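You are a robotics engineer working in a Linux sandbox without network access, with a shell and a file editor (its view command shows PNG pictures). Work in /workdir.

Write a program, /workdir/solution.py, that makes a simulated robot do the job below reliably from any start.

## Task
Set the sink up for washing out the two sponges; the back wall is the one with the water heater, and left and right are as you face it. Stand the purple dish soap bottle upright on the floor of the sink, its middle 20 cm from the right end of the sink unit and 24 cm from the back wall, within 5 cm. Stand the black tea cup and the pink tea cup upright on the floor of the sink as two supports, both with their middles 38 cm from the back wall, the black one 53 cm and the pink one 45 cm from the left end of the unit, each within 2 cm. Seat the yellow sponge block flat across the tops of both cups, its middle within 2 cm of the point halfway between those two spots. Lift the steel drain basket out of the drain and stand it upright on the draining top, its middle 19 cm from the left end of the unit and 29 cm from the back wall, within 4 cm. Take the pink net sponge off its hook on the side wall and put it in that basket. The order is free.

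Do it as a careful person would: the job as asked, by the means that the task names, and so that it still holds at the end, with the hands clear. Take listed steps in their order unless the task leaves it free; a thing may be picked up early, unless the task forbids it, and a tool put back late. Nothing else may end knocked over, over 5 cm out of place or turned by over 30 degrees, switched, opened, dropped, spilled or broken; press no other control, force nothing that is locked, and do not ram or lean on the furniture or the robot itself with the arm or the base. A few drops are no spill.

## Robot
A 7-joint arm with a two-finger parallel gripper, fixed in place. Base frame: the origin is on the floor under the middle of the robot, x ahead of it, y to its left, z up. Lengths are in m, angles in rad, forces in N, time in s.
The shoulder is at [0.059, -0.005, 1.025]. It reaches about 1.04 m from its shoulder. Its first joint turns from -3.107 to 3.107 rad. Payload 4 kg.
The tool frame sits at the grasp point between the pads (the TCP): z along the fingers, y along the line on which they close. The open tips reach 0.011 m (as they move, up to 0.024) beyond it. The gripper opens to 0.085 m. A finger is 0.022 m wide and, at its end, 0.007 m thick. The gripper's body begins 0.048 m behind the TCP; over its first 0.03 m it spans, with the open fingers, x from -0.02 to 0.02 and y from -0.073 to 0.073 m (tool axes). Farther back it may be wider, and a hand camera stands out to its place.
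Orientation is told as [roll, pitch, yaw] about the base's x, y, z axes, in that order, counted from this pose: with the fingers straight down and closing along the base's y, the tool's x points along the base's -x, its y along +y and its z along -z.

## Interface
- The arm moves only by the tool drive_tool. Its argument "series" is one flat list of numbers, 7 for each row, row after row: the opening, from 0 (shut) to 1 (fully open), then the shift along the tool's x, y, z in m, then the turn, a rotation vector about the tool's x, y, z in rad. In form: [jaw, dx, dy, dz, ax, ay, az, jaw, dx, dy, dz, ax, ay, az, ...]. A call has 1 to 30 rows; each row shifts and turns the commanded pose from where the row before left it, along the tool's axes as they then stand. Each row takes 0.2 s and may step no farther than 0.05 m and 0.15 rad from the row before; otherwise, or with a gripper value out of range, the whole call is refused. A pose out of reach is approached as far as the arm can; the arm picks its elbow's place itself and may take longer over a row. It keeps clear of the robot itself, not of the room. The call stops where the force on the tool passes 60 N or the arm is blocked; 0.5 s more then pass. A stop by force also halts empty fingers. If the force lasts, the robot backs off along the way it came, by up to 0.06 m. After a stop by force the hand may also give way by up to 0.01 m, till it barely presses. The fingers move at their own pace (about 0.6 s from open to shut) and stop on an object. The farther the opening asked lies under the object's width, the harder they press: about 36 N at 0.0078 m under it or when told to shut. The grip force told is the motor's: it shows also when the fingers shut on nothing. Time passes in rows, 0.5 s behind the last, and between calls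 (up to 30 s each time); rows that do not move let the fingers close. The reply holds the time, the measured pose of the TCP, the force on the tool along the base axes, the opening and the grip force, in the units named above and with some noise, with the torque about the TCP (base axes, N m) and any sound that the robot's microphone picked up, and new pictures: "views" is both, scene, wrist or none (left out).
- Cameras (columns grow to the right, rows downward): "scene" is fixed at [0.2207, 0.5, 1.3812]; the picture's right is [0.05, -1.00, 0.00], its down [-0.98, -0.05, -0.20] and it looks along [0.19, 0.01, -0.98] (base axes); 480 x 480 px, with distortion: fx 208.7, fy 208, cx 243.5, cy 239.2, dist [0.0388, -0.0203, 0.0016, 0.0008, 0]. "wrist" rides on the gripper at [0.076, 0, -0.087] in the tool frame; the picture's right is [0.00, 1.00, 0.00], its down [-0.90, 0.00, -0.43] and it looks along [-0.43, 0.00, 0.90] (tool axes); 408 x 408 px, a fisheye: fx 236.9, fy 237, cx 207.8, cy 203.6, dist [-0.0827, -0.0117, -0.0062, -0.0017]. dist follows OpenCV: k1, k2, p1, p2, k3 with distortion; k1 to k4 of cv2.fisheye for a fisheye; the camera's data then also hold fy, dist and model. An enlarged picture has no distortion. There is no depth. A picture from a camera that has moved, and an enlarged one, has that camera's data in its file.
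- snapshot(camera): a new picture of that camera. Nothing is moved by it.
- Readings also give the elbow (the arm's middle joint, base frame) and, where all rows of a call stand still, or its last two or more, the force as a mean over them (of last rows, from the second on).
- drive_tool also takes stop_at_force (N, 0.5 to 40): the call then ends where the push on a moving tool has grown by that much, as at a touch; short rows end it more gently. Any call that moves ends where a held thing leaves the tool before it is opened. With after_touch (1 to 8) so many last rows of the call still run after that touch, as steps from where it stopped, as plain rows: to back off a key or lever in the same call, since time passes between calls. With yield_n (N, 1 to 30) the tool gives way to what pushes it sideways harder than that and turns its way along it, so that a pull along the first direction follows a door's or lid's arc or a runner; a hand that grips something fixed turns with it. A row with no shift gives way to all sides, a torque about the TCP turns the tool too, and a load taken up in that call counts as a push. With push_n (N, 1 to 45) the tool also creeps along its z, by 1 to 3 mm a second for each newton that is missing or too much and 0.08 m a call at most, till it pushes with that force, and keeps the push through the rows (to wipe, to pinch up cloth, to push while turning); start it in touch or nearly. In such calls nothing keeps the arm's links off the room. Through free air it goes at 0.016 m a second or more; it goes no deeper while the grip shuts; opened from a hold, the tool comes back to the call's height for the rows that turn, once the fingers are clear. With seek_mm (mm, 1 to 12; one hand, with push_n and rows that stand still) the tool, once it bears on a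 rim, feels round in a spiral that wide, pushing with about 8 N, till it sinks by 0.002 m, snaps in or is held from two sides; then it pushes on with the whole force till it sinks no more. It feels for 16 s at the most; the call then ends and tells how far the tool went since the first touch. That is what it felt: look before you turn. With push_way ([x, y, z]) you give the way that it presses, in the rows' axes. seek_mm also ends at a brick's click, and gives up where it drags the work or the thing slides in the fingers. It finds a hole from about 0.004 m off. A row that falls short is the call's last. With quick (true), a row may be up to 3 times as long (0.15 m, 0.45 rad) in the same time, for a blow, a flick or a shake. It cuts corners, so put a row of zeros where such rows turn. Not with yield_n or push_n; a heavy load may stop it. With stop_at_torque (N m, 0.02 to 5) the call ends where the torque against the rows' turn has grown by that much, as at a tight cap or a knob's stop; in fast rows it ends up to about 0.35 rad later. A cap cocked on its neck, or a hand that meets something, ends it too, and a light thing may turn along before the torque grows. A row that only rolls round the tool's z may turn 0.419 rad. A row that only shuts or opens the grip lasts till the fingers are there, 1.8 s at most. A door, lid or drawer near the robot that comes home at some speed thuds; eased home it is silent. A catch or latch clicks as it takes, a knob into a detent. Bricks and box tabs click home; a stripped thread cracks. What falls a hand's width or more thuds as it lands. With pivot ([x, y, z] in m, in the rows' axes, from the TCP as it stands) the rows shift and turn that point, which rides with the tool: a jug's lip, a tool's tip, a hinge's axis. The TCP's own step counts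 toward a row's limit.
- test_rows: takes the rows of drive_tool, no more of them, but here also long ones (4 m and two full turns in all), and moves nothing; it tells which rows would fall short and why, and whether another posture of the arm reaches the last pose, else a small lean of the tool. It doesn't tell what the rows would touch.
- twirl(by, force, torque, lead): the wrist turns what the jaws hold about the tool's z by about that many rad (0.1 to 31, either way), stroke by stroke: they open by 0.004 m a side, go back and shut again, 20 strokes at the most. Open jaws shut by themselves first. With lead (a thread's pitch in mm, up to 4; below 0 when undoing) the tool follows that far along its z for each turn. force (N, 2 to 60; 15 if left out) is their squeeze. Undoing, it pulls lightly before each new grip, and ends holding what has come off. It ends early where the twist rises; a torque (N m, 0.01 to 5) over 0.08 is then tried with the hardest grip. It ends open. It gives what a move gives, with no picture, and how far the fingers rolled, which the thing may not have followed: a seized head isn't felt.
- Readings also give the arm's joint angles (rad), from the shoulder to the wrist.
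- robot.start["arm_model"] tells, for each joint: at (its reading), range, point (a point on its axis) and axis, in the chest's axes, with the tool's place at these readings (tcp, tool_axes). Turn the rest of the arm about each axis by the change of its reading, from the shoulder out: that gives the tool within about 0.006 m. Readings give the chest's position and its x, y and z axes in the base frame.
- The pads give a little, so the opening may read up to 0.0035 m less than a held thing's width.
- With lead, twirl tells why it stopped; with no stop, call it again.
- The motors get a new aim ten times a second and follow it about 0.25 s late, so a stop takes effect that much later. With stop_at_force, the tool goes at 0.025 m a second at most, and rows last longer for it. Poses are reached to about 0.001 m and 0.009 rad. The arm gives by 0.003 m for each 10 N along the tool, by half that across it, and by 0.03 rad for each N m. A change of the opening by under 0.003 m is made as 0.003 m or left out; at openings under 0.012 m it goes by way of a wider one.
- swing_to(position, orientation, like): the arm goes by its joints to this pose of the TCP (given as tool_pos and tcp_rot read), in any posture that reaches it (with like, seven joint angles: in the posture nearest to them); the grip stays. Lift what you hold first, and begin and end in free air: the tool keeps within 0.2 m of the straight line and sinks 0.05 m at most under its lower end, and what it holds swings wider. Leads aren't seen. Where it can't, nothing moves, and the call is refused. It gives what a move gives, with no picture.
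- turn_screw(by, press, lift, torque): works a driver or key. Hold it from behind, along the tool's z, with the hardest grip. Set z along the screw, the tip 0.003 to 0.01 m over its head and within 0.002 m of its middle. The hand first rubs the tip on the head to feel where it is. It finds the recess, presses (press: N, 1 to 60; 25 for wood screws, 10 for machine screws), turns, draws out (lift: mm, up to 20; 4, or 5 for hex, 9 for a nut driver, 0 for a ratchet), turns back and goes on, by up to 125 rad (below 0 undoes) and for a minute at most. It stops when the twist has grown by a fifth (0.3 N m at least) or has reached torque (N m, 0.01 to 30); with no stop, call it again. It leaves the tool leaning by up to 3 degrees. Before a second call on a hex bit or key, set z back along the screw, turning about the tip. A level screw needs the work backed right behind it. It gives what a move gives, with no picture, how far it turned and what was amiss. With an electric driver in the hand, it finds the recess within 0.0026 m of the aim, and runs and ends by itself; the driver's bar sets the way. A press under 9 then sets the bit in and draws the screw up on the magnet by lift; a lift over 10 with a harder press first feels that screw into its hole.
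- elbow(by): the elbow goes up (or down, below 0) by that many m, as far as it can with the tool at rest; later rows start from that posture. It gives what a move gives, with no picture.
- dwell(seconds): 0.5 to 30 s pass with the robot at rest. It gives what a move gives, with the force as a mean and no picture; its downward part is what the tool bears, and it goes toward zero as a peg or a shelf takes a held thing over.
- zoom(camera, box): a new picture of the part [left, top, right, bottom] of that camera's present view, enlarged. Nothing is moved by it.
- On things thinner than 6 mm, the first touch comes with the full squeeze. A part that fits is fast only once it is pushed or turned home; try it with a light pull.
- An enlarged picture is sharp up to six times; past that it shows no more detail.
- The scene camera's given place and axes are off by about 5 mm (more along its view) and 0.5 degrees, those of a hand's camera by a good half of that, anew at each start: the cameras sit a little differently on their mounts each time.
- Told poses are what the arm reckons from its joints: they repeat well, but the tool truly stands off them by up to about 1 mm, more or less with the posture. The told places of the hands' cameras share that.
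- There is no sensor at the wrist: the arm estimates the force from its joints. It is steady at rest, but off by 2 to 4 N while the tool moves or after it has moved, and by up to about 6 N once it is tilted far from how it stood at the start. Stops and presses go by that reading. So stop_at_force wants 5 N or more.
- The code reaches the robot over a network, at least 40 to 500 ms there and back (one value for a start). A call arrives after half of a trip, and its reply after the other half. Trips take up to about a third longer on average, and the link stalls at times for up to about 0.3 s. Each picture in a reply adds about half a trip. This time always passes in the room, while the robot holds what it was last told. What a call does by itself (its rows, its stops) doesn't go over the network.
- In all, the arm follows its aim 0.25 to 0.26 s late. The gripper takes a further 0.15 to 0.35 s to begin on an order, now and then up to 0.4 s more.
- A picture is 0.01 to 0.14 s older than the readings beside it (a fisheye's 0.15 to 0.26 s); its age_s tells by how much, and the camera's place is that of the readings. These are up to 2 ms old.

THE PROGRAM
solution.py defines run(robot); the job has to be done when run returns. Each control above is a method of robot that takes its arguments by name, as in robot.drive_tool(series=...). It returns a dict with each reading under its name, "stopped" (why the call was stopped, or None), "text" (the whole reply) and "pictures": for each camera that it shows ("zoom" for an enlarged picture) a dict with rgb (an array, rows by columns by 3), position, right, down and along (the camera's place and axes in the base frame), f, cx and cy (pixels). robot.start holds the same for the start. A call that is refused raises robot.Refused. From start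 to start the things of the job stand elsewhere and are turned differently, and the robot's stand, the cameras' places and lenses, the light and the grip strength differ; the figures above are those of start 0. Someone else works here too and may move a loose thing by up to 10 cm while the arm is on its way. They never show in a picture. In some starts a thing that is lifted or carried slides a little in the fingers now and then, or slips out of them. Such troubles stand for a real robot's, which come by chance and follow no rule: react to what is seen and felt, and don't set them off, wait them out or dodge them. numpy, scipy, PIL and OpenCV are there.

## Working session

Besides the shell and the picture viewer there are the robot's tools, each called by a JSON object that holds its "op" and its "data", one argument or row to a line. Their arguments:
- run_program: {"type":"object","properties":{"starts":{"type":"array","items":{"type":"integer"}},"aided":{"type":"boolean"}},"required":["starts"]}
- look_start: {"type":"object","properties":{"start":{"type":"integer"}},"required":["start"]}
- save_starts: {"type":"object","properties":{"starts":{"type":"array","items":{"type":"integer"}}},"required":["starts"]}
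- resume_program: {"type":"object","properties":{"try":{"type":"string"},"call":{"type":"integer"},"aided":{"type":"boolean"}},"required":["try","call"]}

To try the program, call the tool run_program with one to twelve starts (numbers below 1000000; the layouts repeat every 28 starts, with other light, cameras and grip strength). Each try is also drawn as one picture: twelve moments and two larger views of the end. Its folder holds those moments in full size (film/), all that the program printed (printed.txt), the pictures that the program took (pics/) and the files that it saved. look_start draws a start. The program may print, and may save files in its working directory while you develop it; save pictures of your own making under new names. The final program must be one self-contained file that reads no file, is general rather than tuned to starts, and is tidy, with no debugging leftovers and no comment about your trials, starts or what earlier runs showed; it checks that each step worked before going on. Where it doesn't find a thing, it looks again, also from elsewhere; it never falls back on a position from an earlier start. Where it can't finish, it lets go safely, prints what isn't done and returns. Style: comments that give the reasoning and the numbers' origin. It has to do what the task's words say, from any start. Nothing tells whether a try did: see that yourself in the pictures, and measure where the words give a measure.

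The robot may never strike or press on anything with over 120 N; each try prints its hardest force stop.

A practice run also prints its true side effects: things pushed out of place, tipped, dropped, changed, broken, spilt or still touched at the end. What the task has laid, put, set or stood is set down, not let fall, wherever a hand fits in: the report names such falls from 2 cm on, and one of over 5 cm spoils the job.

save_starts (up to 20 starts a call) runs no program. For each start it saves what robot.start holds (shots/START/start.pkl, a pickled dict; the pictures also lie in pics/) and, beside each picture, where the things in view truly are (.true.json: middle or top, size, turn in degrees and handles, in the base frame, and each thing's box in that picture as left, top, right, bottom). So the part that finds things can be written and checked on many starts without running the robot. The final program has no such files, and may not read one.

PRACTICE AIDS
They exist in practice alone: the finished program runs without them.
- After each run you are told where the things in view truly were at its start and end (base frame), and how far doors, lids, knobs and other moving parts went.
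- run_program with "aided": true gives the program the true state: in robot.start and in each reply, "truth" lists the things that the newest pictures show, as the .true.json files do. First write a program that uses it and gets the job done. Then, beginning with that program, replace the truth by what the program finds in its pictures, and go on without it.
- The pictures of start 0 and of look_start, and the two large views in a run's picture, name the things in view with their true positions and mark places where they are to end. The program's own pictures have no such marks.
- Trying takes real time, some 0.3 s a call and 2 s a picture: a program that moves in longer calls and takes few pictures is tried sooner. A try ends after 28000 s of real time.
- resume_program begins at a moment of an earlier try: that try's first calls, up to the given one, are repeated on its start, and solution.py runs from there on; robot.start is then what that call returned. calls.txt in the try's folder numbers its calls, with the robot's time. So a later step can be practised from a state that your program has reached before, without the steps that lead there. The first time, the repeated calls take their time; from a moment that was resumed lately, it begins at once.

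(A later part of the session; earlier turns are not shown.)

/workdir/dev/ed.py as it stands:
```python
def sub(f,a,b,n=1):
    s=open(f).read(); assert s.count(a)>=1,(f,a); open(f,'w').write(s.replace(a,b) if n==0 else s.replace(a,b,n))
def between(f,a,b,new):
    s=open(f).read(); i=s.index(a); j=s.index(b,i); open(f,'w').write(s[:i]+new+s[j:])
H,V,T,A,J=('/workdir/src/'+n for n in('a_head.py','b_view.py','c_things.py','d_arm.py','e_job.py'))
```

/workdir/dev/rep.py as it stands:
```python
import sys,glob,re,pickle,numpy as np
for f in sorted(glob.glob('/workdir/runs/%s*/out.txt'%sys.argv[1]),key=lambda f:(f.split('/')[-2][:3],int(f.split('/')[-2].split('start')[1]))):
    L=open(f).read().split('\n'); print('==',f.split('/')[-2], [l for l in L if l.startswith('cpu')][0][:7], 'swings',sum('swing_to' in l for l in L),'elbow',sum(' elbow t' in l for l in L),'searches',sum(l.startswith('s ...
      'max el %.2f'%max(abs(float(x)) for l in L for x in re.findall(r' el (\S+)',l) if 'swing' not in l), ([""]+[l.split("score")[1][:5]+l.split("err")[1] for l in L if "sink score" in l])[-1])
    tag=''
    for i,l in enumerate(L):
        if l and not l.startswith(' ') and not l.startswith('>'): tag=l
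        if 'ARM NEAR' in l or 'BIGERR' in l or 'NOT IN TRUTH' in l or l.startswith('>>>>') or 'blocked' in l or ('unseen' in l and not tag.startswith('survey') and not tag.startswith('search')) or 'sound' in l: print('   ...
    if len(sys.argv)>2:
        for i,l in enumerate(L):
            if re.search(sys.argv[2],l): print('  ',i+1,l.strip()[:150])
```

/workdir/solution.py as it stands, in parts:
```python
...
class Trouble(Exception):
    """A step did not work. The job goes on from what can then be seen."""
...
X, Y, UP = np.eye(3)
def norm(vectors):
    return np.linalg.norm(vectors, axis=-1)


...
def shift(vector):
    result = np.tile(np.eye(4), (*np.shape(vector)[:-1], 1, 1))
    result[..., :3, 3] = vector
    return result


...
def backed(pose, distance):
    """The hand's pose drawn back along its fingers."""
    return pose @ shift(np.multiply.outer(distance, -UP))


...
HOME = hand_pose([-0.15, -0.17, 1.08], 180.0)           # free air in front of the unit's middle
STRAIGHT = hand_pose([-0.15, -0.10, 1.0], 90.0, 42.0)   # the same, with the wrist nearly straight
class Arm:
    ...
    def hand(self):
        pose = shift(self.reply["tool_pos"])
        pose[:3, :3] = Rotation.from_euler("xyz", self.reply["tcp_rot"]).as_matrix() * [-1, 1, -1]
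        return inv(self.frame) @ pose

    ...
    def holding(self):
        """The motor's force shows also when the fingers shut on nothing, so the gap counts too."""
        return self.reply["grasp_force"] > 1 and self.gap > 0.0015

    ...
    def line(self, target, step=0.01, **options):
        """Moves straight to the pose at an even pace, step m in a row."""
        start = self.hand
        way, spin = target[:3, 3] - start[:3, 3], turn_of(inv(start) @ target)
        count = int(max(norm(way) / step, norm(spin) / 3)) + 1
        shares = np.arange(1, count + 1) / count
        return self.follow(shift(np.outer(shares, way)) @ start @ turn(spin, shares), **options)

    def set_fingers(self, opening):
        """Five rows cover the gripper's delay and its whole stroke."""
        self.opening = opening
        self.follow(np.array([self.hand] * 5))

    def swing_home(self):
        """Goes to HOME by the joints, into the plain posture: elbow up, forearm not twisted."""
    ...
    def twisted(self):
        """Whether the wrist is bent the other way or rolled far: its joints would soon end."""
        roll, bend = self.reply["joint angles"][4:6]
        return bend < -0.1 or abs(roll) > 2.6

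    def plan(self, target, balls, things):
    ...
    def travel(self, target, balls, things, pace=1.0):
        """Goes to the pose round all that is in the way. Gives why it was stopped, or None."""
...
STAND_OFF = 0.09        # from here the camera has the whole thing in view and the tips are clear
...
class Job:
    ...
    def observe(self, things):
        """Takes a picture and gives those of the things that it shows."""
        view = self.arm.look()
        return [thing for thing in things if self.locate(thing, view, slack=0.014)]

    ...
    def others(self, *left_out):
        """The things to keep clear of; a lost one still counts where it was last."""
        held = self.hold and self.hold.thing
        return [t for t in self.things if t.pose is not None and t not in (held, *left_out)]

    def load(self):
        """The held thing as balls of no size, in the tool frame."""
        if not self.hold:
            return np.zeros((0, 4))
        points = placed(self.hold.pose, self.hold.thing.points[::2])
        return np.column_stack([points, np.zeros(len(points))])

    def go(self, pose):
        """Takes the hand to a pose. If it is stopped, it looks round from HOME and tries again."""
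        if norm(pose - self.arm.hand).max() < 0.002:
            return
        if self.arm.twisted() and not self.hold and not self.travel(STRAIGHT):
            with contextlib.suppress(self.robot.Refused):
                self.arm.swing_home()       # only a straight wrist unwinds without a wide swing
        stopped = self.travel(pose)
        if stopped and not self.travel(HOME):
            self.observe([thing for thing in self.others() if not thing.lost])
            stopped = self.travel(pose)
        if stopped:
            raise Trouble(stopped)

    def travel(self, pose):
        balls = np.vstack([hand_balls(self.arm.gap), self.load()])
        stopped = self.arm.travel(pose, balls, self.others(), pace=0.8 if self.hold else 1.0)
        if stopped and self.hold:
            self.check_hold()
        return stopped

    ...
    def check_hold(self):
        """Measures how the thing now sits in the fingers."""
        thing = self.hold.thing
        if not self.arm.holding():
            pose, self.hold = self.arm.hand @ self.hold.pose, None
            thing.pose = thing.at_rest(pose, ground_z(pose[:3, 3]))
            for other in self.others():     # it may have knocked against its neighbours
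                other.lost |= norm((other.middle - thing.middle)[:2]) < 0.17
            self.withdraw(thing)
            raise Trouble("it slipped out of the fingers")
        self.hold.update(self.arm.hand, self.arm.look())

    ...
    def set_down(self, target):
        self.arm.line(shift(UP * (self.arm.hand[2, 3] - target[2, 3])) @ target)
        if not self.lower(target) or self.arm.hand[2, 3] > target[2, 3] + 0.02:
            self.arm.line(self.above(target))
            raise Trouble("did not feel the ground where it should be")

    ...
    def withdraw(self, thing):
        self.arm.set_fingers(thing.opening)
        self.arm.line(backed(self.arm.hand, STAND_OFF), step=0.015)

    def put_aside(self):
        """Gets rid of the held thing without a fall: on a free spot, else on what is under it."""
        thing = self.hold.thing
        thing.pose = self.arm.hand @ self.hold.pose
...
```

```bash
cd /workdir && cp -r src /tmp/src_029 && python - <<'E'
exec(open('/workdir/dev/ed.py').read())
sub(J,'''        if self.arm.twisted() and not self.hold and not self.travel(STRAIGHT):
            with contextlib.suppress(self.robot.Refused):
                self.arm.swing_home()       # only a straight wrist unwinds without a wide swing
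        stopped = self.travel(pose)
        if stopped and not self.travel(HOME):
            self.observe([thing for thing in self.others() if not thing.lost])
            stopped = self.travel(pose)
        if stopped:
            raise Trouble(stopped)
''','''        if not self.hold:
            self.unwind()
        stopped = self.travel(pose)
        if stopped:
            self.unwind()
        if stopped and not self.travel(HOME):
            self.observe([thing for thing in self.others() if not thing.lost])
            stopped = self.travel(pose)
        if stopped:
            raise Trouble(stopped)

    def unwind(self):
        """Only with a straight wrist do wound joints turn back without a wide swing of the hand."""
        if self.arm.twisted() and not self.travel(STRAIGHT):
            with contextlib.suppress(self.robot.Refused):
                self.arm.swing_home()
''')
sub(A,'''        """Whether the wrist is bent the other way or rolled far: its joints would soon end."""
        roll, bend = self.reply["joint angles"][4:6]
        return bend < -0.1 or abs(roll) > 2.6
''','''        """Whether the wrist is bent the other way, or a joint is wound so far that it may end."""
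        base, _, upper_arm, _, forearm, bend, _ = self.reply["joint angles"]
        return bend < -0.1 or max(abs(base), abs(forearm)) > 2.6 or abs(upper_arm) > 1.5
''')
sub(J,'''        thing = self.hold.thing
        if not self.arm.holding():
            pose, self.hold''','''        thing = self.hold.thing
        self.arm.set_fingers(thing.squeeze)     # fingers that have just lost it need time to shut
        if not self.arm.holding():
            pose, self.hold''')
sub(J,'''                other.lost |= norm((other.middle - thing.middle)[:2]) < 0.17
            self.withdraw(thing)
            raise Trouble("it slipped out of the fingers")''','''                other.lost |= norm((other.middle - thing.middle)[:2]) < 0.17
            self.back_off()                 # first, as shut fingers may have sunk into a cup
            self.arm.set_fingers(thing.opening)
            raise Trouble("it slipped out of the fingers")''')
sub(J,'''        self.arm.line(shift(UP * (self.arm.hand[2, 3] - target[2, 3])) @ target)
''','''        if self.arm.line(shift(UP * (self.arm.hand[2, 3] - target[2, 3])) @ target):
            self.check_hold()
''')
sub(J,'''            if not self.arm.holding():
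                self.check_hold()
            if not stopped''','''            if not self.arm.holding() or "left the tool" in str(stopped):
                self.check_hold()
            if not stopped''')
sub(J,'''        self.arm.set_fingers(thing.opening)
        self.arm.line(backed(self.arm.hand, STAND_OFF), step=0.015)
''','''        self.arm.set_fingers(thing.opening)
        self.back_off()

    def back_off(self):
        self.arm.line(backed(self.arm.hand, STAND_OFF), step=0.015)
''')
E
awk 'length>100' src/*.py; python dev/build.py log; cat dev/build.py; python -c "import ast;ast.parse(open('solution.py').read())"
```

```text
1645 lines
import sys,glob
s=''.join(open(f).read() for f in sorted(glob.glob('/workdir/src/[a-z]_*.py')))
if len(sys.argv)>1:
    s+='\nMODE=%r\n'%sys.argv[1]+open('/workdir/dev/shim.py').read()
    for f in sys.argv[2:]: s+='\n'+open(f).read()
compile(s,'solution.py','exec')
open('/workdir/solution.py','w').write(s); print(s.count('\n'),'lines')
```

{"op": "run_program", "data": {
  "starts": [42,43,44,45,46,47,48,49],
  "aided": true
}}

```text
start 42: the program ran to its end; ended at 361 s after 177 calls; force stops 0; side effects: none; picture: runs/033_start42/film.png
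truly, at the start (base frame, m): dish soap bottle middle [0.108, 0.725, 0.894], turned -143.0 degrees; sink bowl top [0.485, 0.35, 0.64], turned -45.0 degrees; tea cup middle [0.04, 0.663, 0.839], turned 152.0 degrees; tea cup middle [0.141, 0.566, 0.839], turned -45.0 degrees; kitchen sponge middle [0.516, 0.205, 0.655]; drain basket middle [0.52, 0.382, 0.588], turned -25.0 degrees; draining top top [0.127, 0.651, 0.8], turned -45.0 degrees; net sponge middle [0.662, 0.066, 1.163], turned -40.0 degrees; heater outlet lever middle [0.513, 0.409, 0.94], turned to 0.0 degrees (shut 0.0, open 70.0); heater outlet hose middle [0.483, 0.523, 0.988], turned to 0.0 degrees (shut 0.0, open 40.0); heater ignition button middle [0.451, 0.593, 1.093], slid to -0.0 (shut 0.0, open 0.005); heater temperature dial middle [0.462, 0.604, 1.093], turned to 100.0 degrees (shut 0.0, open 200.0); heater capacity slider middle [0.459, 0.647, 1.018], slid to 0.032 (shut 0.0, open 0.032); cold tap spout middle [0.675, 0.415, 0.922], turned to 0.0 degrees (shut 0.0, open 100.0); cold tap handle middle [0.693, 0.502, 1.042], turned to 0.0 degrees (shut 0.0, open 150.0)
truly, at the end (base frame, m): dish soap bottle middle [0.646, 0.289, 0.734], turned 150.0 degrees; sink bowl top [0.485, 0.35, 0.64], turned -45.0 degrees; tea cup middle [0.368, 0.373, 0.679], turned 151.0 degrees; tea cup middle [0.31, 0.43, 0.679], turned -51.0 degrees; kitchen sponge middle [0.333, 0.407, 0.733]; drain basket middle [0.19, 0.682, 0.838], turned 17.0 degrees; draining top top [0.127, 0.651, 0.8], turned -45.0 degrees; net sponge middle [0.202, 0.648, 0.876], turned 106.0 degrees; heater outlet lever middle [0.513, 0.409, 0.94], turned to 0.0 degrees (shut 0.0, open 70.0); heater outlet hose middle [0.483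, 0.523, 0.988], turned to 0.0 degrees (shut 0.0, open 40.0); heater ignition button middle [0.451, 0.593, 1.093], slid to -0.0 (shut 0.0, open 0.005); heater temperature dial middle [0.462, 0.604, 1.093], turned to 100.0 degrees (shut 0.0, open 200.0); heater water valve middle [0.655, 0.54, 1.049], turned to 180.0 degrees (shut 0.0, open 180.0); cold tap spout middle [0.675, 0.415, 0.922], turned to 0.0 degrees (shut 0.0, open 100.0)
truly, parts that move: heater outlet lever turns from 0 (shut) to 70 (open) degrees: 0 at the start, 0 to 0 on the way, 0 at the end; heater outlet hose turns from 0 (shut) to 40 (open) degrees: 0 at the start, 0 to 0 on the way, 0 at the end; heater ignition button slides from 0 (shut) to 5 (open) mm: -0 at the start, -0 to -0 on the way, -0 at the end; heater temperature dial turns from 0 (shut) to 200 (open) degrees: 100 at the start, 100 to 100 on the way, 100 at the end; heater capacity slider slides from 0 (shut) to 32 (open) mm: 32 at the start, 32 to 32 on the way, 32 at the end; cold tap spout turns from 0 (shut) to 100 (open) degrees: 0 at the start, 0 to 0 on the way, 0 at the end; cold tap handle turns from 0 (shut) to 150 (open) degrees: 0 at the start, 0 to 0 on the way, 0 at the end; heater battery drawer slides from 0 (shut) to 85 (open) mm: 0 at the start, 0 to 0 on the way, 0 at the end
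All is in place.

start 43: the program ran to its end; ended at 368 s after 191 calls; force stops 0; side effects: none; picture: runs/033_start43/film.png
truly, at the start (base frame, m): dish soap bottle middle [0.156, 0.586, 0.894], turned 116.0 degrees; sink bowl top [0.52, 0.243, 0.64], turned -45.0 degrees; tea cup middle [0.07, 0.537, 0.839], turned -45.0 degrees; tea cup middle [0.203, 0.456, 0.839], turned 98.0 degrees; kitchen sponge middle [0.551, 0.099, 0.655]; drain basket middle [0.556, 0.276, 0.588], turned -25.0 degrees; draining top top [0.162, 0.545, 0.8], turned -45.0 degrees; net sponge middle [0.698, -0.04, 1.163], turned -40.0 degrees; heater outlet lever middle [0.549, 0.303, 0.94], turned to 0.0 degrees (shut 0.0, open 70.0); heater outlet hose middle [0.518, 0.417, 0.988], turned to 0.0 degrees (shut 0.0, open 40.0); cold tap spout middle [0.711, 0.309, 0.922], turned to 0.0 degrees (shut 0.0, open 100.0); cold tap handle middle [0.728, 0.396, 1.042], turned to 0.0 degrees (shut 0.0, open 150.0); heater ignition button middle [0.486, 0.487, 1.093], slid to -0.0 (shut 0.0, open 0.005)
truly, at the end (base frame, m): dish soap bottle middle [0.676, 0.184, 0.734], turned 60.0 degrees; sink bowl top [0.52, 0.243, 0.64], turned -45.0 degrees; tea cup middle [0.398, 0.272, 0.679], turned -45.0 degrees; tea cup middle [0.341, 0.329, 0.679], turned 98.0 degrees; kitchen sponge middle [0.364, 0.307, 0.733]; drain basket middle [0.221, 0.581, 0.838], turned 17.0 degrees; draining top top [0.162, 0.545, 0.8], turned -45.0 degrees; net sponge middle [0.238, 0.552, 0.876], turned 112.0 degrees; heater outlet lever middle [0.549, 0.303, 0.94], turned to 0.0 degrees (shut 0.0, open 70.0); heater outlet hose middle [0.518, 0.417, 0.988], turned to 0.0 degrees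 (shut 0.0, open 40.0); heater ignition button middle [0.486, 0.487, 1.093], slid to -0.0 (shut 0.0, open 0.005); heater temperature dial middle [0.497, 0.497, 1.093], turned to 100.0 degrees (shut 0.0, open 200.0); heater water valve middle [0.69, 0.434, 1.049], turned to 180.0 degrees (shut 0.0, open 180.0); cold tap spout middle [0.711, 0.309, 0.922], turned to 0.0 degrees (shut 0.0, open 100.0)
truly, parts that move: heater outlet lever turns from 0 (shut) to 70 (open) degrees: 0 at the start, 0 to 0 on the way, 0 at the end; heater outlet hose turns from 0 (shut) to 40 (open) degrees: 0 at the start, 0 to 0 on the way, 0 at the end; cold tap spout turns from 0 (shut) to 100 (open) degrees: 0 at the start, 0 to 0 on the way, 0 at the end; cold tap handle turns from 0 (shut) to 150 (open) degrees: 0 at the start, 0 to 0 on the way, 0 at the end; heater ignition button slides from 0 (shut) to 5 (open) mm: -0 at the start, -0 to -0 on the way, -0 at the end; heater temperature dial turns from 0 (shut) to 200 (open) degrees: 100 at the start, 100 to 100 on the way, 100 at the end; heater battery drawer slides from 0 (shut) to 85 (open) mm: 0 at the start, 0 to 0 on the way, 0 at the end; spare gas cock turns from 0 (shut) to 90 (open) degrees: 0 at the start, 0 to 0 on the way, 0 at the end
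soap bottle: the arm fell short
All is in place.

start 44: the program ran to its end; ended at 350 s after 178 calls; force stops 0; side effects: none; picture: runs/033_start44/film.png
truly, at the start (base frame, m): dish soap bottle middle [0.161, 0.617, 0.894], turned -8.0 degrees; sink bowl top [0.52, 0.243, 0.64], turned -45.0 degrees; tea cup middle [0.034, 0.547, 0.839], turned 116.0 degrees; tea cup middle [0.177, 0.46, 0.839], turned -45.0 degrees; kitchen sponge middle [0.551, 0.099, 0.655]; drain basket middle [0.556, 0.276, 0.588], turned -25.0 degrees; draining top top [0.162, 0.545, 0.8], turned -45.0 degrees; net sponge middle [0.698, -0.04, 1.163], turned -40.0 degrees; heater outlet lever middle [0.549, 0.303, 0.94], turned to 0.0 degrees (shut 0.0, open 70.0); heater outlet hose middle [0.518, 0.417, 0.988], turned to 0.0 degrees (shut 0.0, open 40.0); cold tap spout middle [0.711, 0.309, 0.922], turned to 0.0 degrees (shut 0.0, open 100.0); heater ignition button middle [0.486, 0.487, 1.093], slid to -0.0 (shut 0.0, open 0.005); heater temperature dial middle [0.497, 0.497, 1.093], turned to 100.0 degrees (shut 0.0, open 200.0); cold tap handle middle [0.728, 0.396, 1.042], turned to 0.0 degrees (shut 0.0, open 150.0); heater water valve middle [0.69, 0.434, 1.049], turned to 180.0 degrees (shut 0.0, open 180.0)
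truly, at the end (base frame, m): dish soap bottle middle [0.677, 0.186, 0.734], turned -29.0 degrees; sink bowl top [0.52, 0.243, 0.64], turned -45.0 degrees; tea cup middle [0.394, 0.27, 0.679], turned 122.0 degrees; tea cup middle [0.34, 0.327, 0.679], turned -42.0 degrees; kitchen sponge middle [0.364, 0.299, 0.733]; drain basket middle [0.221, 0.574, 0.838], turned 12.0 degrees; draining top top [0.162, 0.545, 0.8], turned -45.0 degrees; net sponge middle [0.229, 0.538, 0.876], turned 100.0 degrees; heater outlet lever middle [0.549, 0.303, 0.94], turned to 0.0 degrees (shut 0.0, open 70.0); heater outlet hose middle [0.518, 0.417, 0.988], turned to 0.0 degrees (shut 0.0, open 40.0); heater ignition button middle [0.486, 0.487, 1.093], slid to -0.0 (shut 0.0, open 0.005); heater temperature dial middle [0.497, 0.497, 1.093], turned to 100.0 degrees (shut 0.0, open 200.0); heater capacity slider middle [0.494, 0.541, 1.018], slid to 0.032 (shut 0.0, open 0.032); heater water valve middle [0.69, 0.434, 1.049], turned to 180.0 degrees (shut 0.0, open 180.0)
truly, parts that move: heater outlet lever turns from 0 (shut) to 70 (open) degrees: 0 at the start, 0 to 0 on the way, 0 at the end; heater outlet hose turns from 0 (shut) to 40 (open) degrees: 0 at the start, 0 to 0 on the way, 0 at the end; cold tap spout turns from 0 (shut) to 100 (open) degrees: 0 at the start, 0 to 0 on the way, 0 at the end; heater ignition button slides from 0 (shut) to 5 (open) mm: -0 at the start, -0 to -0 on the way, -0 at the end; heater temperature dial turns from 0 (shut) to 200 (open) degrees: 100 at the start, 100 to 100 on the way, 100 at the end; cold tap handle turns from 0 (shut) to 150 (open) degrees: 0 at the start, 0 to 0 on the way, 0 at the end; heater water valve turns from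 0 (shut) to 180 (open) degrees: 180 at the start, 180 to 180 on the way, 180 at the end; heater capacity slider slides from 0 (shut) to 32 (open) mm: 32 at the start, 32 to 32 on the way, 32 at the end
All is in place.

start 45: the program ran to its end; ended at 318 s after 169 calls; force stops 0; side effects: none; picture: runs/033_start45/film.png
truly, at the start (base frame, m): dish soap bottle middle [0.143, 0.641, 0.894], turned 125.0 degrees; sink bowl top [0.52, 0.314, 0.64], turned -45.0 degrees; tea cup middle [0.07, 0.608, 0.839], turned -45.0 degrees; tea cup middle [0.216, 0.511, 0.839], turned -59.0 degrees; kitchen sponge middle [0.551, 0.17, 0.655]; drain basket middle [0.556, 0.347, 0.588], turned -25.0 degrees; draining top top [0.162, 0.615, 0.8], turned -45.0 degrees; net sponge middle [0.697, 0.031, 1.163], turned -40.0 degrees; heater outlet lever middle [0.549, 0.374, 0.94], turned to 0.0 degrees (shut 0.0, open 70.0); heater outlet hose middle [0.518, 0.488, 0.988], turned to 0.0 degrees (shut 0.0, open 40.0); heater ignition button middle [0.486, 0.557, 1.093], slid to -0.0 (shut 0.0, open 0.005); heater temperature dial middle [0.497, 0.568, 1.093], turned to 100.0 degrees (shut 0.0, open 200.0); cold tap spout middle [0.711, 0.38, 0.922], turned to 0.0 degrees (shut 0.0, open 100.0); heater capacity slider middle [0.494, 0.612, 1.018], slid to 0.032 (shut 0.0, open 0.032); heater water valve middle [0.69, 0.505, 1.049], turned to 180.0 degrees (shut 0.0, open 180.0); cold tap handle middle [0.728, 0.467, 1.042], turned to 0.0 degrees (shut 0.0, open 150.0)
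truly, at the end (base frame, m): dish soap bottle middle [0.681, 0.258, 0.734], turned 59.0 degrees; sink bowl top [0.52, 0.314, 0.64], turned -45.0 degrees; tea cup middle [0.397, 0.339, 0.679], turned -40.0 degrees; tea cup middle [0.34, 0.396, 0.679], turned -65.0 degrees; kitchen sponge middle [0.369, 0.367, 0.733]; drain basket middle [0.219, 0.642, 0.838], turned 14.0 degrees; draining top top [0.162, 0.615, 0.8], turned -45.0 degrees; net sponge middle [0.232, 0.61, 0.876], turned 105.0 degrees; heater outlet lever middle [0.549, 0.374, 0.94], turned to 0.0 degrees (shut 0.0, open 70.0); heater outlet hose middle [0.518, 0.488, 0.988], turned to 0.0 degrees (shut 0.0, open 40.0); heater ignition button middle [0.486, 0.557, 1.093], slid to -0.0 (shut 0.0, open 0.005); heater temperature dial middle [0.497, 0.568, 1.093], turned to 100.0 degrees (shut 0.0, open 200.0); heater capacity slider middle [0.494, 0.612, 1.018], slid to 0.032 (shut 0.0, open 0.032); heater water valve middle [0.69, 0.505, 1.049], turned to 180.0 degrees (shut 0.0, open 180.0)
truly, parts that move: heater outlet lever turns from 0 (shut) to 70 (open) degrees: 0 at the start, 0 to 0 on the way, 0 at the end; heater outlet hose turns from 0 (shut) to 40 (open) degrees: 0 at the start, 0 to 0 on the way, 0 at the end; heater ignition button slides from 0 (shut) to 5 (open) mm: -0 at the start, -0 to -0 on the way, -0 at the end; heater temperature dial turns from 0 (shut) to 200 (open) degrees: 100 at the start, 100 to 100 on the way, 100 at the end; cold tap spout turns from 0 (shut) to 100 (open) degrees: 0 at the start, 0 to 0 on the way, 0 at the end; heater capacity slider slides from 0 (shut) to 32 (open) mm: 32 at the start, 32 to 32 on the way, 32 at the end; heater water valve turns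 from 0 (shut) to 180 (open) degrees: 180 at the start, 180 to 180 on the way, 180 at the end; cold tap handle turns from 0 (shut) to 150 (open) degrees: 0 at the start, 0 to 0 on the way, 0 at the end
All is in place.

start 46: the program ran to its end; ended at 415 s after 201 calls; force stops 0; side effects: none; picture: runs/033_start46/film.png
truly, at the start (base frame, m): dish soap bottle middle [0.13, 0.662, 0.894], turned 158.0 degrees; sink bowl top [0.52, 0.314, 0.64], turned -45.0 degrees; tea cup middle [0.017, 0.636, 0.839], turned 79.0 degrees; tea cup middle [0.206, 0.498, 0.839], turned 41.0 degrees; kitchen sponge middle [0.551, 0.17, 0.655]; drain basket middle [0.556, 0.347, 0.588], turned -25.0 degrees; draining top top [0.162, 0.615, 0.8], turned -45.0 degrees; net sponge middle [0.697, 0.031, 1.163], turned -40.0 degrees; heater outlet hose middle [0.518, 0.488, 0.988], turned to 0.0 degrees (shut 0.0, open 40.0); heater ignition button middle [0.486, 0.557, 1.093], slid to -0.0 (shut 0.0, open 0.005); heater outlet lever middle [0.549, 0.374, 0.94], turned to 0.0 degrees (shut 0.0, open 70.0); heater temperature dial middle [0.497, 0.568, 1.093], turned to 100.0 degrees (shut 0.0, open 200.0); heater battery drawer middle [0.427, 0.745, 1.076], slid to 0.0 (shut 0.0, open 0.085); cold tap spout middle [0.711, 0.38, 0.922], turned to 0.0 degrees (shut 0.0, open 100.0); cold tap handle middle [0.728, 0.467, 1.042], turned to 0.0 degrees (shut 0.0, open 150.0)
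truly, at the end (base frame, m): dish soap bottle middle [0.676, 0.258, 0.734], turned 152.0 degrees; sink bowl top [0.52, 0.314, 0.64], turned -45.0 degrees; tea cup middle [0.394, 0.341, 0.679], turned 89.0 degrees; tea cup middle [0.337, 0.399, 0.679], turned 43.0 degrees; kitchen sponge middle [0.364, 0.372, 0.733]; drain basket middle [0.21, 0.65, 0.838], turned 17.0 degrees; draining top top [0.162, 0.615, 0.8], turned -45.0 degrees; net sponge middle [0.224, 0.617, 0.876], turned 110.0 degrees; heater outlet lever middle [0.549, 0.374, 0.94], turned to 0.0 degrees (shut 0.0, open 70.0); heater outlet hose middle [0.518, 0.488, 0.988], turned to 0.0 degrees (shut 0.0, open 40.0); heater ignition button middle [0.486, 0.557, 1.093], slid to -0.0 (shut 0.0, open 0.005); heater temperature dial middle [0.497, 0.568, 1.093], turned to 100.0 degrees (shut 0.0, open 200.0); heater water valve middle [0.69, 0.505, 1.049], turned to 180.0 degrees (shut 0.0, open 180.0)
truly, parts that move: heater outlet hose turns from 0 (shut) to 40 (open) degrees: 0 at the start, 0 to 0 on the way, 0 at the end; heater ignition button slides from 0 (shut) to 5 (open) mm: -0 at the start, -0 to -0 on the way, -0 at the end; heater outlet lever turns from 0 (shut) to 70 (open) degrees: 0 at the start, 0 to 0 on the way, 0 at the end; heater temperature dial turns from 0 (shut) to 200 (open) degrees: 100 at the start, 100 to 100 on the way, 100 at the end; heater battery drawer slides from 0 (shut) to 85 (open) mm: 0 at the start, 0 to 0 on the way, 0 at the end; cold tap spout turns from 0 (shut) to 100 (open) degrees: 0 at the start, 0 to 0 on the way, 0 at the end; cold tap handle turns from 0 (shut) to 150 (open) degrees: 0 at the start, 0 to 0 on the way, 0 at the end; spare gas cock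 turns from 0 (shut) to 90 (open) degrees: 0 at the start, 0 to 0 on the way, 0 at the end
drain basket: it slipped out of the fingers
All is in place.

start 47: the program ran to its end; ended at 323 s after 174 calls; force stops 0; side effects: none; picture: runs/033_start47/film.png
truly, at the start (base frame, m): dish soap bottle middle [0.203, 0.605, 0.894], turned -157.0 degrees; sink bowl top [0.556, 0.279, 0.64], turned -45.0 degrees; tea cup middle [0.082, 0.581, 0.839], turned 116.0 degrees; tea cup middle [0.212, 0.495, 0.839], turned -45.0 degrees; kitchen sponge middle [0.587, 0.135, 0.655]; drain basket middle [0.591, 0.311, 0.588], turned -25.0 degrees; draining top top [0.198, 0.58, 0.8], turned -45.0 degrees; net sponge middle [0.733, -0.005, 1.163], turned -40.0 degrees; heater ignition button middle [0.522, 0.522, 1.093], slid to -0.0 (shut 0.0, open 0.005); heater outlet hose middle [0.553, 0.453, 0.988], turned to 0.0 degrees (shut 0.0, open 40.0); heater temperature dial middle [0.532, 0.533, 1.093], turned to 100.0 degrees (shut 0.0, open 200.0); heater outlet lever middle [0.584, 0.338, 0.94], turned to 0.0 degrees (shut 0.0, open 70.0); heater capacity slider middle [0.529, 0.577, 1.018], slid to 0.032 (shut 0.0, open 0.032); heater battery drawer middle [0.462, 0.71, 1.076], slid to 0.0 (shut 0.0, open 0.085)
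truly, at the end (base frame, m): dish soap bottle middle [0.718, 0.218, 0.734], turned 154.0 degrees; sink bowl top [0.556, 0.279, 0.64], turned -45.0 degrees; tea cup middle [0.438, 0.302, 0.679], turned 115.0 degrees; tea cup middle [0.383, 0.359, 0.679], turned -44.0 degrees; kitchen sponge middle [0.404, 0.337, 0.733]; drain basket middle [0.259, 0.609, 0.838], turned 13.0 degrees; draining top top [0.198, 0.58, 0.8], turned -45.0 degrees; net sponge middle [0.272, 0.578, 0.876], turned 107.0 degrees; heater outlet lever middle [0.584, 0.338, 0.94], turned to 0.0 degrees (shut 0.0, open 70.0); heater outlet hose middle [0.553, 0.453, 0.988], turned to 0.0 degrees (shut 0.0, open 40.0); heater ignition button middle [0.522, 0.522, 1.093], slid to -0.0 (shut 0.0, open 0.005); heater temperature dial middle [0.532, 0.533, 1.093], turned to 100.0 degrees (shut 0.0, open 200.0); heater water valve middle [0.725, 0.47, 1.049], turned to 180.0 degrees (shut 0.0, open 180.0); cold tap spout middle [0.746, 0.344, 0.922], turned to 0.0 degrees (shut 0.0, open 100.0)
truly, parts that move: heater ignition button slides from 0 (shut) to 5 (open) mm: -0 at the start, -0 to -0 on the way, -0 at the end; heater outlet hose turns from 0 (shut) to 40 (open) degrees: 0 at the start, 0 to 0 on the way, 0 at the end; heater temperature dial turns from 0 (shut) to 200 (open) degrees: 100 at the start, 100 to 100 on the way, 100 at the end; heater outlet lever turns from 0 (shut) to 70 (open) degrees: 0 at the start, 0 to 0 on the way, 0 at the end; heater capacity slider slides from 0 (shut) to 32 (open) mm: 32 at the start, 32 to 32 on the way, 32 at the end; heater battery drawer slides from 0 (shut) to 85 (open) mm: 0 at the start, 0 to 0 on the way, 0 at the end; heater water valve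 turns from 0 (shut) to 180 (open) degrees: 180 at the start, 180 to 180 on the way, 180 at the end; cold tap spout turns from 0 (shut) to 100 (open) degrees: 0 at the start, 0 to 0 on the way, 0 at the end
All is in place.

start 48: the program ran to its end; ended at 364 s after 181 calls; force stops 0; side effects: none; picture: runs/033_start48/film.png
truly, at the start (base frame, m): dish soap bottle middle [0.106, 0.779, 0.894], turned 80.0 degrees; sink bowl top [0.485, 0.349, 0.64], turned -45.0 degrees; tea cup middle [0.003, 0.694, 0.839], turned -90.0 degrees; tea cup middle [0.125, 0.583, 0.839], turned -43.0 degrees; kitchen sponge middle [0.516, 0.205, 0.655]; drain basket middle [0.52, 0.382, 0.588], turned -25.0 degrees; draining top top [0.127, 0.651, 0.8], turned -45.0 degrees; net sponge middle [0.662, 0.066, 1.163], turned -40.0 degrees; heater outlet lever middle [0.513, 0.409, 0.94], turned to 0.0 degrees (shut 0.0, open 70.0); heater outlet hose middle [0.483, 0.523, 0.988], turned to 0.0 degrees (shut 0.0, open 40.0); cold tap spout middle [0.676, 0.415, 0.922], turned to 0.0 degrees (shut 0.0, open 100.0); cold tap handle middle [0.693, 0.502, 1.042], turned to 0.0 degrees (shut 0.0, open 150.0); heater ignition button middle [0.451, 0.593, 1.093], slid to -0.0 (shut 0.0, open 0.005); heater water valve middle [0.655, 0.54, 1.049], turned to 180.0 degrees (shut 0.0, open 180.0); heater temperature dial middle [0.462, 0.603, 1.093], turned to 100.0 degrees (shut 0.0, open 200.0)
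truly, at the end (base frame, m): dish soap bottle middle [0.647, 0.294, 0.734], turned 59.0 degrees; sink bowl top [0.485, 0.349, 0.64], turned -45.0 degrees; tea cup middle [0.364, 0.377, 0.679], turned -96.0 degrees; tea cup middle [0.307, 0.432, 0.679], turned -38.0 degrees; kitchen sponge middle [0.333, 0.407, 0.733]; drain basket middle [0.183, 0.68, 0.838], turned 17.0 degrees; draining top top [0.127, 0.651, 0.8], turned -45.0 degrees; net sponge middle [0.197, 0.647, 0.876], turned 109.0 degrees; heater outlet lever middle [0.513, 0.409, 0.94], turned to 0.0 degrees (shut 0.0, open 70.0); heater outlet hose middle [0.483, 0.523, 0.988], turned to 0.0 degrees (shut 0.0, open 40.0); heater ignition button middle [0.451, 0.593, 1.093], slid to -0.0 (shut 0.0, open 0.005); heater temperature dial middle [0.462, 0.603, 1.093], turned to 100.0 degrees (shut 0.0, open 200.0); heater water valve middle [0.655, 0.54, 1.049], turned to 180.0 degrees (shut 0.0, open 180.0); cold tap spout middle [0.676, 0.415, 0.922], turned to 0.0 degrees (shut 0.0, open 100.0)
truly, parts that move: heater outlet lever turns from 0 (shut) to 70 (open) degrees: 0 at the start, 0 to 0 on the way, 0 at the end; heater outlet hose turns from 0 (shut) to 40 (open) degrees: 0 at the start, 0 to 0 on the way, 0 at the end; cold tap spout turns from 0 (shut) to 100 (open) degrees: 0 at the start, 0 to 0 on the way, 0 at the end; cold tap handle turns from 0 (shut) to 150 (open) degrees: 0 at the start, 0 to 0 on the way, 0 at the end; heater ignition button slides from 0 (shut) to 5 (open) mm: -0 at the start, -0 to -0 on the way, -0 at the end; heater water valve turns from 0 (shut) to 180 (open) degrees: 180 at the start, 180 to 180 on the way, 180 at the end; heater temperature dial turns from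 0 (shut) to 200 (open) degrees: 100 at the start, 100 to 100 on the way, 100 at the end; heater battery drawer slides from 0 (shut) to 85 (open) mm: 0 at the start, 0 to 0 on the way, 0 at the end
All is in place.

start 49: the program ran to its end; ended at 373 s after 176 calls; force stops 0; side effects: none; picture: runs/033_start49/film.png
truly, at the start (base frame, m): dish soap bottle middle [0.121, 0.711, 0.894], turned -159.0 degrees; sink bowl top [0.52, 0.314, 0.64], turned -45.0 degrees; tea cup middle [0.071, 0.608, 0.839], turned -45.0 degrees; tea cup middle [0.219, 0.505, 0.839], turned 5.0 degrees; kitchen sponge middle [0.551, 0.17, 0.655]; drain basket middle [0.556, 0.346, 0.588], turned -25.0 degrees; draining top top [0.163, 0.615, 0.8], turned -45.0 degrees; net sponge middle [0.698, 0.03, 1.163], turned -40.0 degrees; heater ignition button middle [0.487, 0.557, 1.093], slid to -0.0 (shut 0.0, open 0.005); heater outlet hose middle [0.518, 0.488, 0.988], turned to 0.0 degrees (shut 0.0, open 40.0); heater temperature dial middle [0.497, 0.568, 1.093], turned to 100.0 degrees (shut 0.0, open 200.0); heater capacity slider middle [0.494, 0.612, 1.018], slid to 0.032 (shut 0.0, open 0.032); heater outlet lever middle [0.549, 0.373, 0.94], turned to 0.0 degrees (shut 0.0, open 70.0); heater battery drawer middle [0.427, 0.745, 1.076], slid to 0.0 (shut 0.0, open 0.085); spare gas cock middle [0.33, 0.801, 0.897], turned to 0.0 degrees (shut 0.0, open 90.0)
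truly, at the end (base frame, m): dish soap bottle middle [0.682, 0.258, 0.734], turned 149.0 degrees; sink bowl top [0.52, 0.314, 0.64], turned -45.0 degrees; tea cup middle [0.399, 0.34, 0.679], turned -46.0 degrees; tea cup middle [0.342, 0.396, 0.679], turned -1.0 degrees; kitchen sponge middle [0.369, 0.37, 0.733]; drain basket middle [0.22, 0.645, 0.838], turned 15.0 degrees; draining top top [0.163, 0.615, 0.8], turned -45.0 degrees; net sponge middle [0.231, 0.61, 0.876], turned 105.0 degrees; heater outlet lever middle [0.549, 0.373, 0.94], turned to 0.0 degrees (shut 0.0, open 70.0); heater outlet hose middle [0.518, 0.488, 0.988], turned to 0.0 degrees (shut 0.0, open 40.0); heater ignition button middle [0.487, 0.557, 1.093], slid to -0.0 (shut 0.0, open 0.005); heater temperature dial middle [0.497, 0.568, 1.093], turned to 100.0 degrees (shut 0.0, open 200.0); heater water valve middle [0.69, 0.505, 1.049], turned to 180.0 degrees (shut 0.0, open 180.0); cold tap spout middle [0.711, 0.379, 0.922], turned to 0.0 degrees (shut 0.0, open 100.0)
truly, parts that move: heater ignition button slides from 0 (shut) to 5 (open) mm: -0 at the start, -0 to -0 on the way, -0 at the end; heater outlet hose turns from 0 (shut) to 40 (open) degrees: 0 at the start, 0 to 0 on the way, 0 at the end; heater temperature dial turns from 0 (shut) to 200 (open) degrees: 100 at the start, 100 to 100 on the way, 100 at the end; heater capacity slider slides from 0 (shut) to 32 (open) mm: 32 at the start, 32 to 32 on the way, 32 at the end; heater outlet lever turns from 0 (shut) to 70 (open) degrees: 0 at the start, 0 to 0 on the way, 0 at the end; heater battery drawer slides from 0 (shut) to 85 (open) mm: 0 at the start, 0 to 0 on the way, 0 at the end; spare gas cock turns from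 0 (shut) to 90 (open) degrees: 0 at the start, 0 to 0 on the way, 0 at the end; cold tap spout turns from 0 (shut) to 100 (open) degrees: 0 at the start, 0 to 0 on the way, 0 at the end
All is in place.
```

```bash
cd /workdir && ls runs/033_start43; python dev/rep.py 033 | cut -c1-170 | head -50
```

```text
calls.txt
film
film.png
log.pkl
out.txt
pics
printed.txt
solution.py
== 033_start42 cpu 20. swings 1 elbow 8 searches 0 close_ins 6 max el 0.15  0.72 [3. 4.]
   264 close_in yellow sponge | unseen black cup scores [0.] [0.38 0.18]
   306 survey  | >>>> All is in place.
== 033_start43 cpu 21. swings 2 elbow 11 searches 1 close_ins 6 max el 0.20  0.71 [-4.  4.]
   40 pick soap bottle | unseen black cup scores [0.] [0.38 0.32 0.32]
   46 pick soap bottle | >>>> soap bottle: the arm fell short
   184 close_in drain basket | unseen soap bottle scores [0.3] []
   328 survey  | >>>> All is in place.
== 033_start44 cpu 20. swings 1 elbow 8 searches 0 close_ins 6 max el 0.15  0.71 [-3.  2.]
   40 close_in soap bottle | unseen black cup scores [0.14] [0.31 0.25 0.25]
   162 close_in drain basket | unseen black cup scores [0.] [0.3  0.3  0.06]
   167 close_in drain basket | unseen black cup scores [0.] [0.32 0.05 0.03]
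   257 close_in yellow sponge | unseen black cup scores [0.27] [0.34 0.26 0.19]
   262 close_in yellow sponge | unseen black cup scores [0.] [0.3  0.28 0.16]
   266 close_in yellow sponge | unseen black cup scores [0.] [0.35 0.17]
   308 survey  | >>>> All is in place.
== 033_start45 cpu 20. swings 1 elbow 5 searches 0 close_ins 6 max el 0.14  0.73 [0. 2.]
   153 close_in drain basket | unseen black cup scores [0.] [0.33 0.17 0.09]
   247 close_in yellow sponge | unseen black cup scores [0.26] [0.31 0.31 0.3 ]
   252 close_in yellow sponge | unseen black cup scores [0.] [0.33 0.18 0.13]
   256 close_in yellow sponge | unseen black cup scores [0.] [0.31 0.14]
   297 survey  | >>>> All is in place.
== 033_start46 cpu 23. swings 1 elbow 10 searches 2 close_ins 8 max el 0.18  0.75 [-6.  3.]
   83 close_in pink cup | unseen black cup scores [0.22] [0.33 0.26 0.06]
   114 close_in black cup | unseen black cup scores [0.23] [0.31 0.23 0.19]
   178 lift drain basket | >>>> drain basket: it slipped out of the fingers
   297 close_in yellow sponge | unseen black cup scores [0.] [0.3  0.16 0.14]
   341 survey  | >>>> All is in place.
== 033_start47 cpu 20. swings 1 elbow 5 searches 0 close_ins 7 max el 0.12  0.69 [2. 6.]
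   258 close_in yellow sponge | unseen black cup scores [0.28] [0.31 0.23 0.22]
   306 survey  | >>>> All is in place.
== 033_start48 cpu 20. swings 1 elbow 9 searches 0 close_ins 7 max el 0.17  0.72 [-0.  6.]
   18 survey  | at soap bottle [-0.598  0.046  0.8  ] 4.0 tilt 0 scores [0.48] [] err [-27.  12.   0.] 59 BIGERR
   34 pick soap bottle | ARM NEAR 0.025 elbow [-0.13 -0.2   1.25] wrist [-0.26  0.07  1.16]
   38 close_in soap bottle | unseen pink cup scores [0.] [0.42 0.31 0.27]
   41 close_in soap bottle | ARM NEAR 0.025 elbow [-0.13 -0.2   1.25] wrist [-0.26  0.07  1.16]
   46 close_in soap bottle | unseen black cup scores [0.31] [0.38 0.22 0.2 ]
   50 close_in soap bottle | unseen pink cup scores [0.] [0.32 0.15 0.14]
   271 close_in yellow sponge | unseen black cup scores [0.] [0.31 0.14]
   313 survey  | >>>> All is in place.
== 033_start49 cpu 19. swings 1 elbow 6 searches 0 close_ins 6 max el 0.14  0.70 [0. 5.]
   39 close_in soap bottle | unseen black cup scores [0.31] [0.22 0.21 0.2 ]
   252 close_in yellow sponge | unseen black cup scores [0.28] [0.31 0.27 0.22]
   300 survey  | >>>> All is in place.
```

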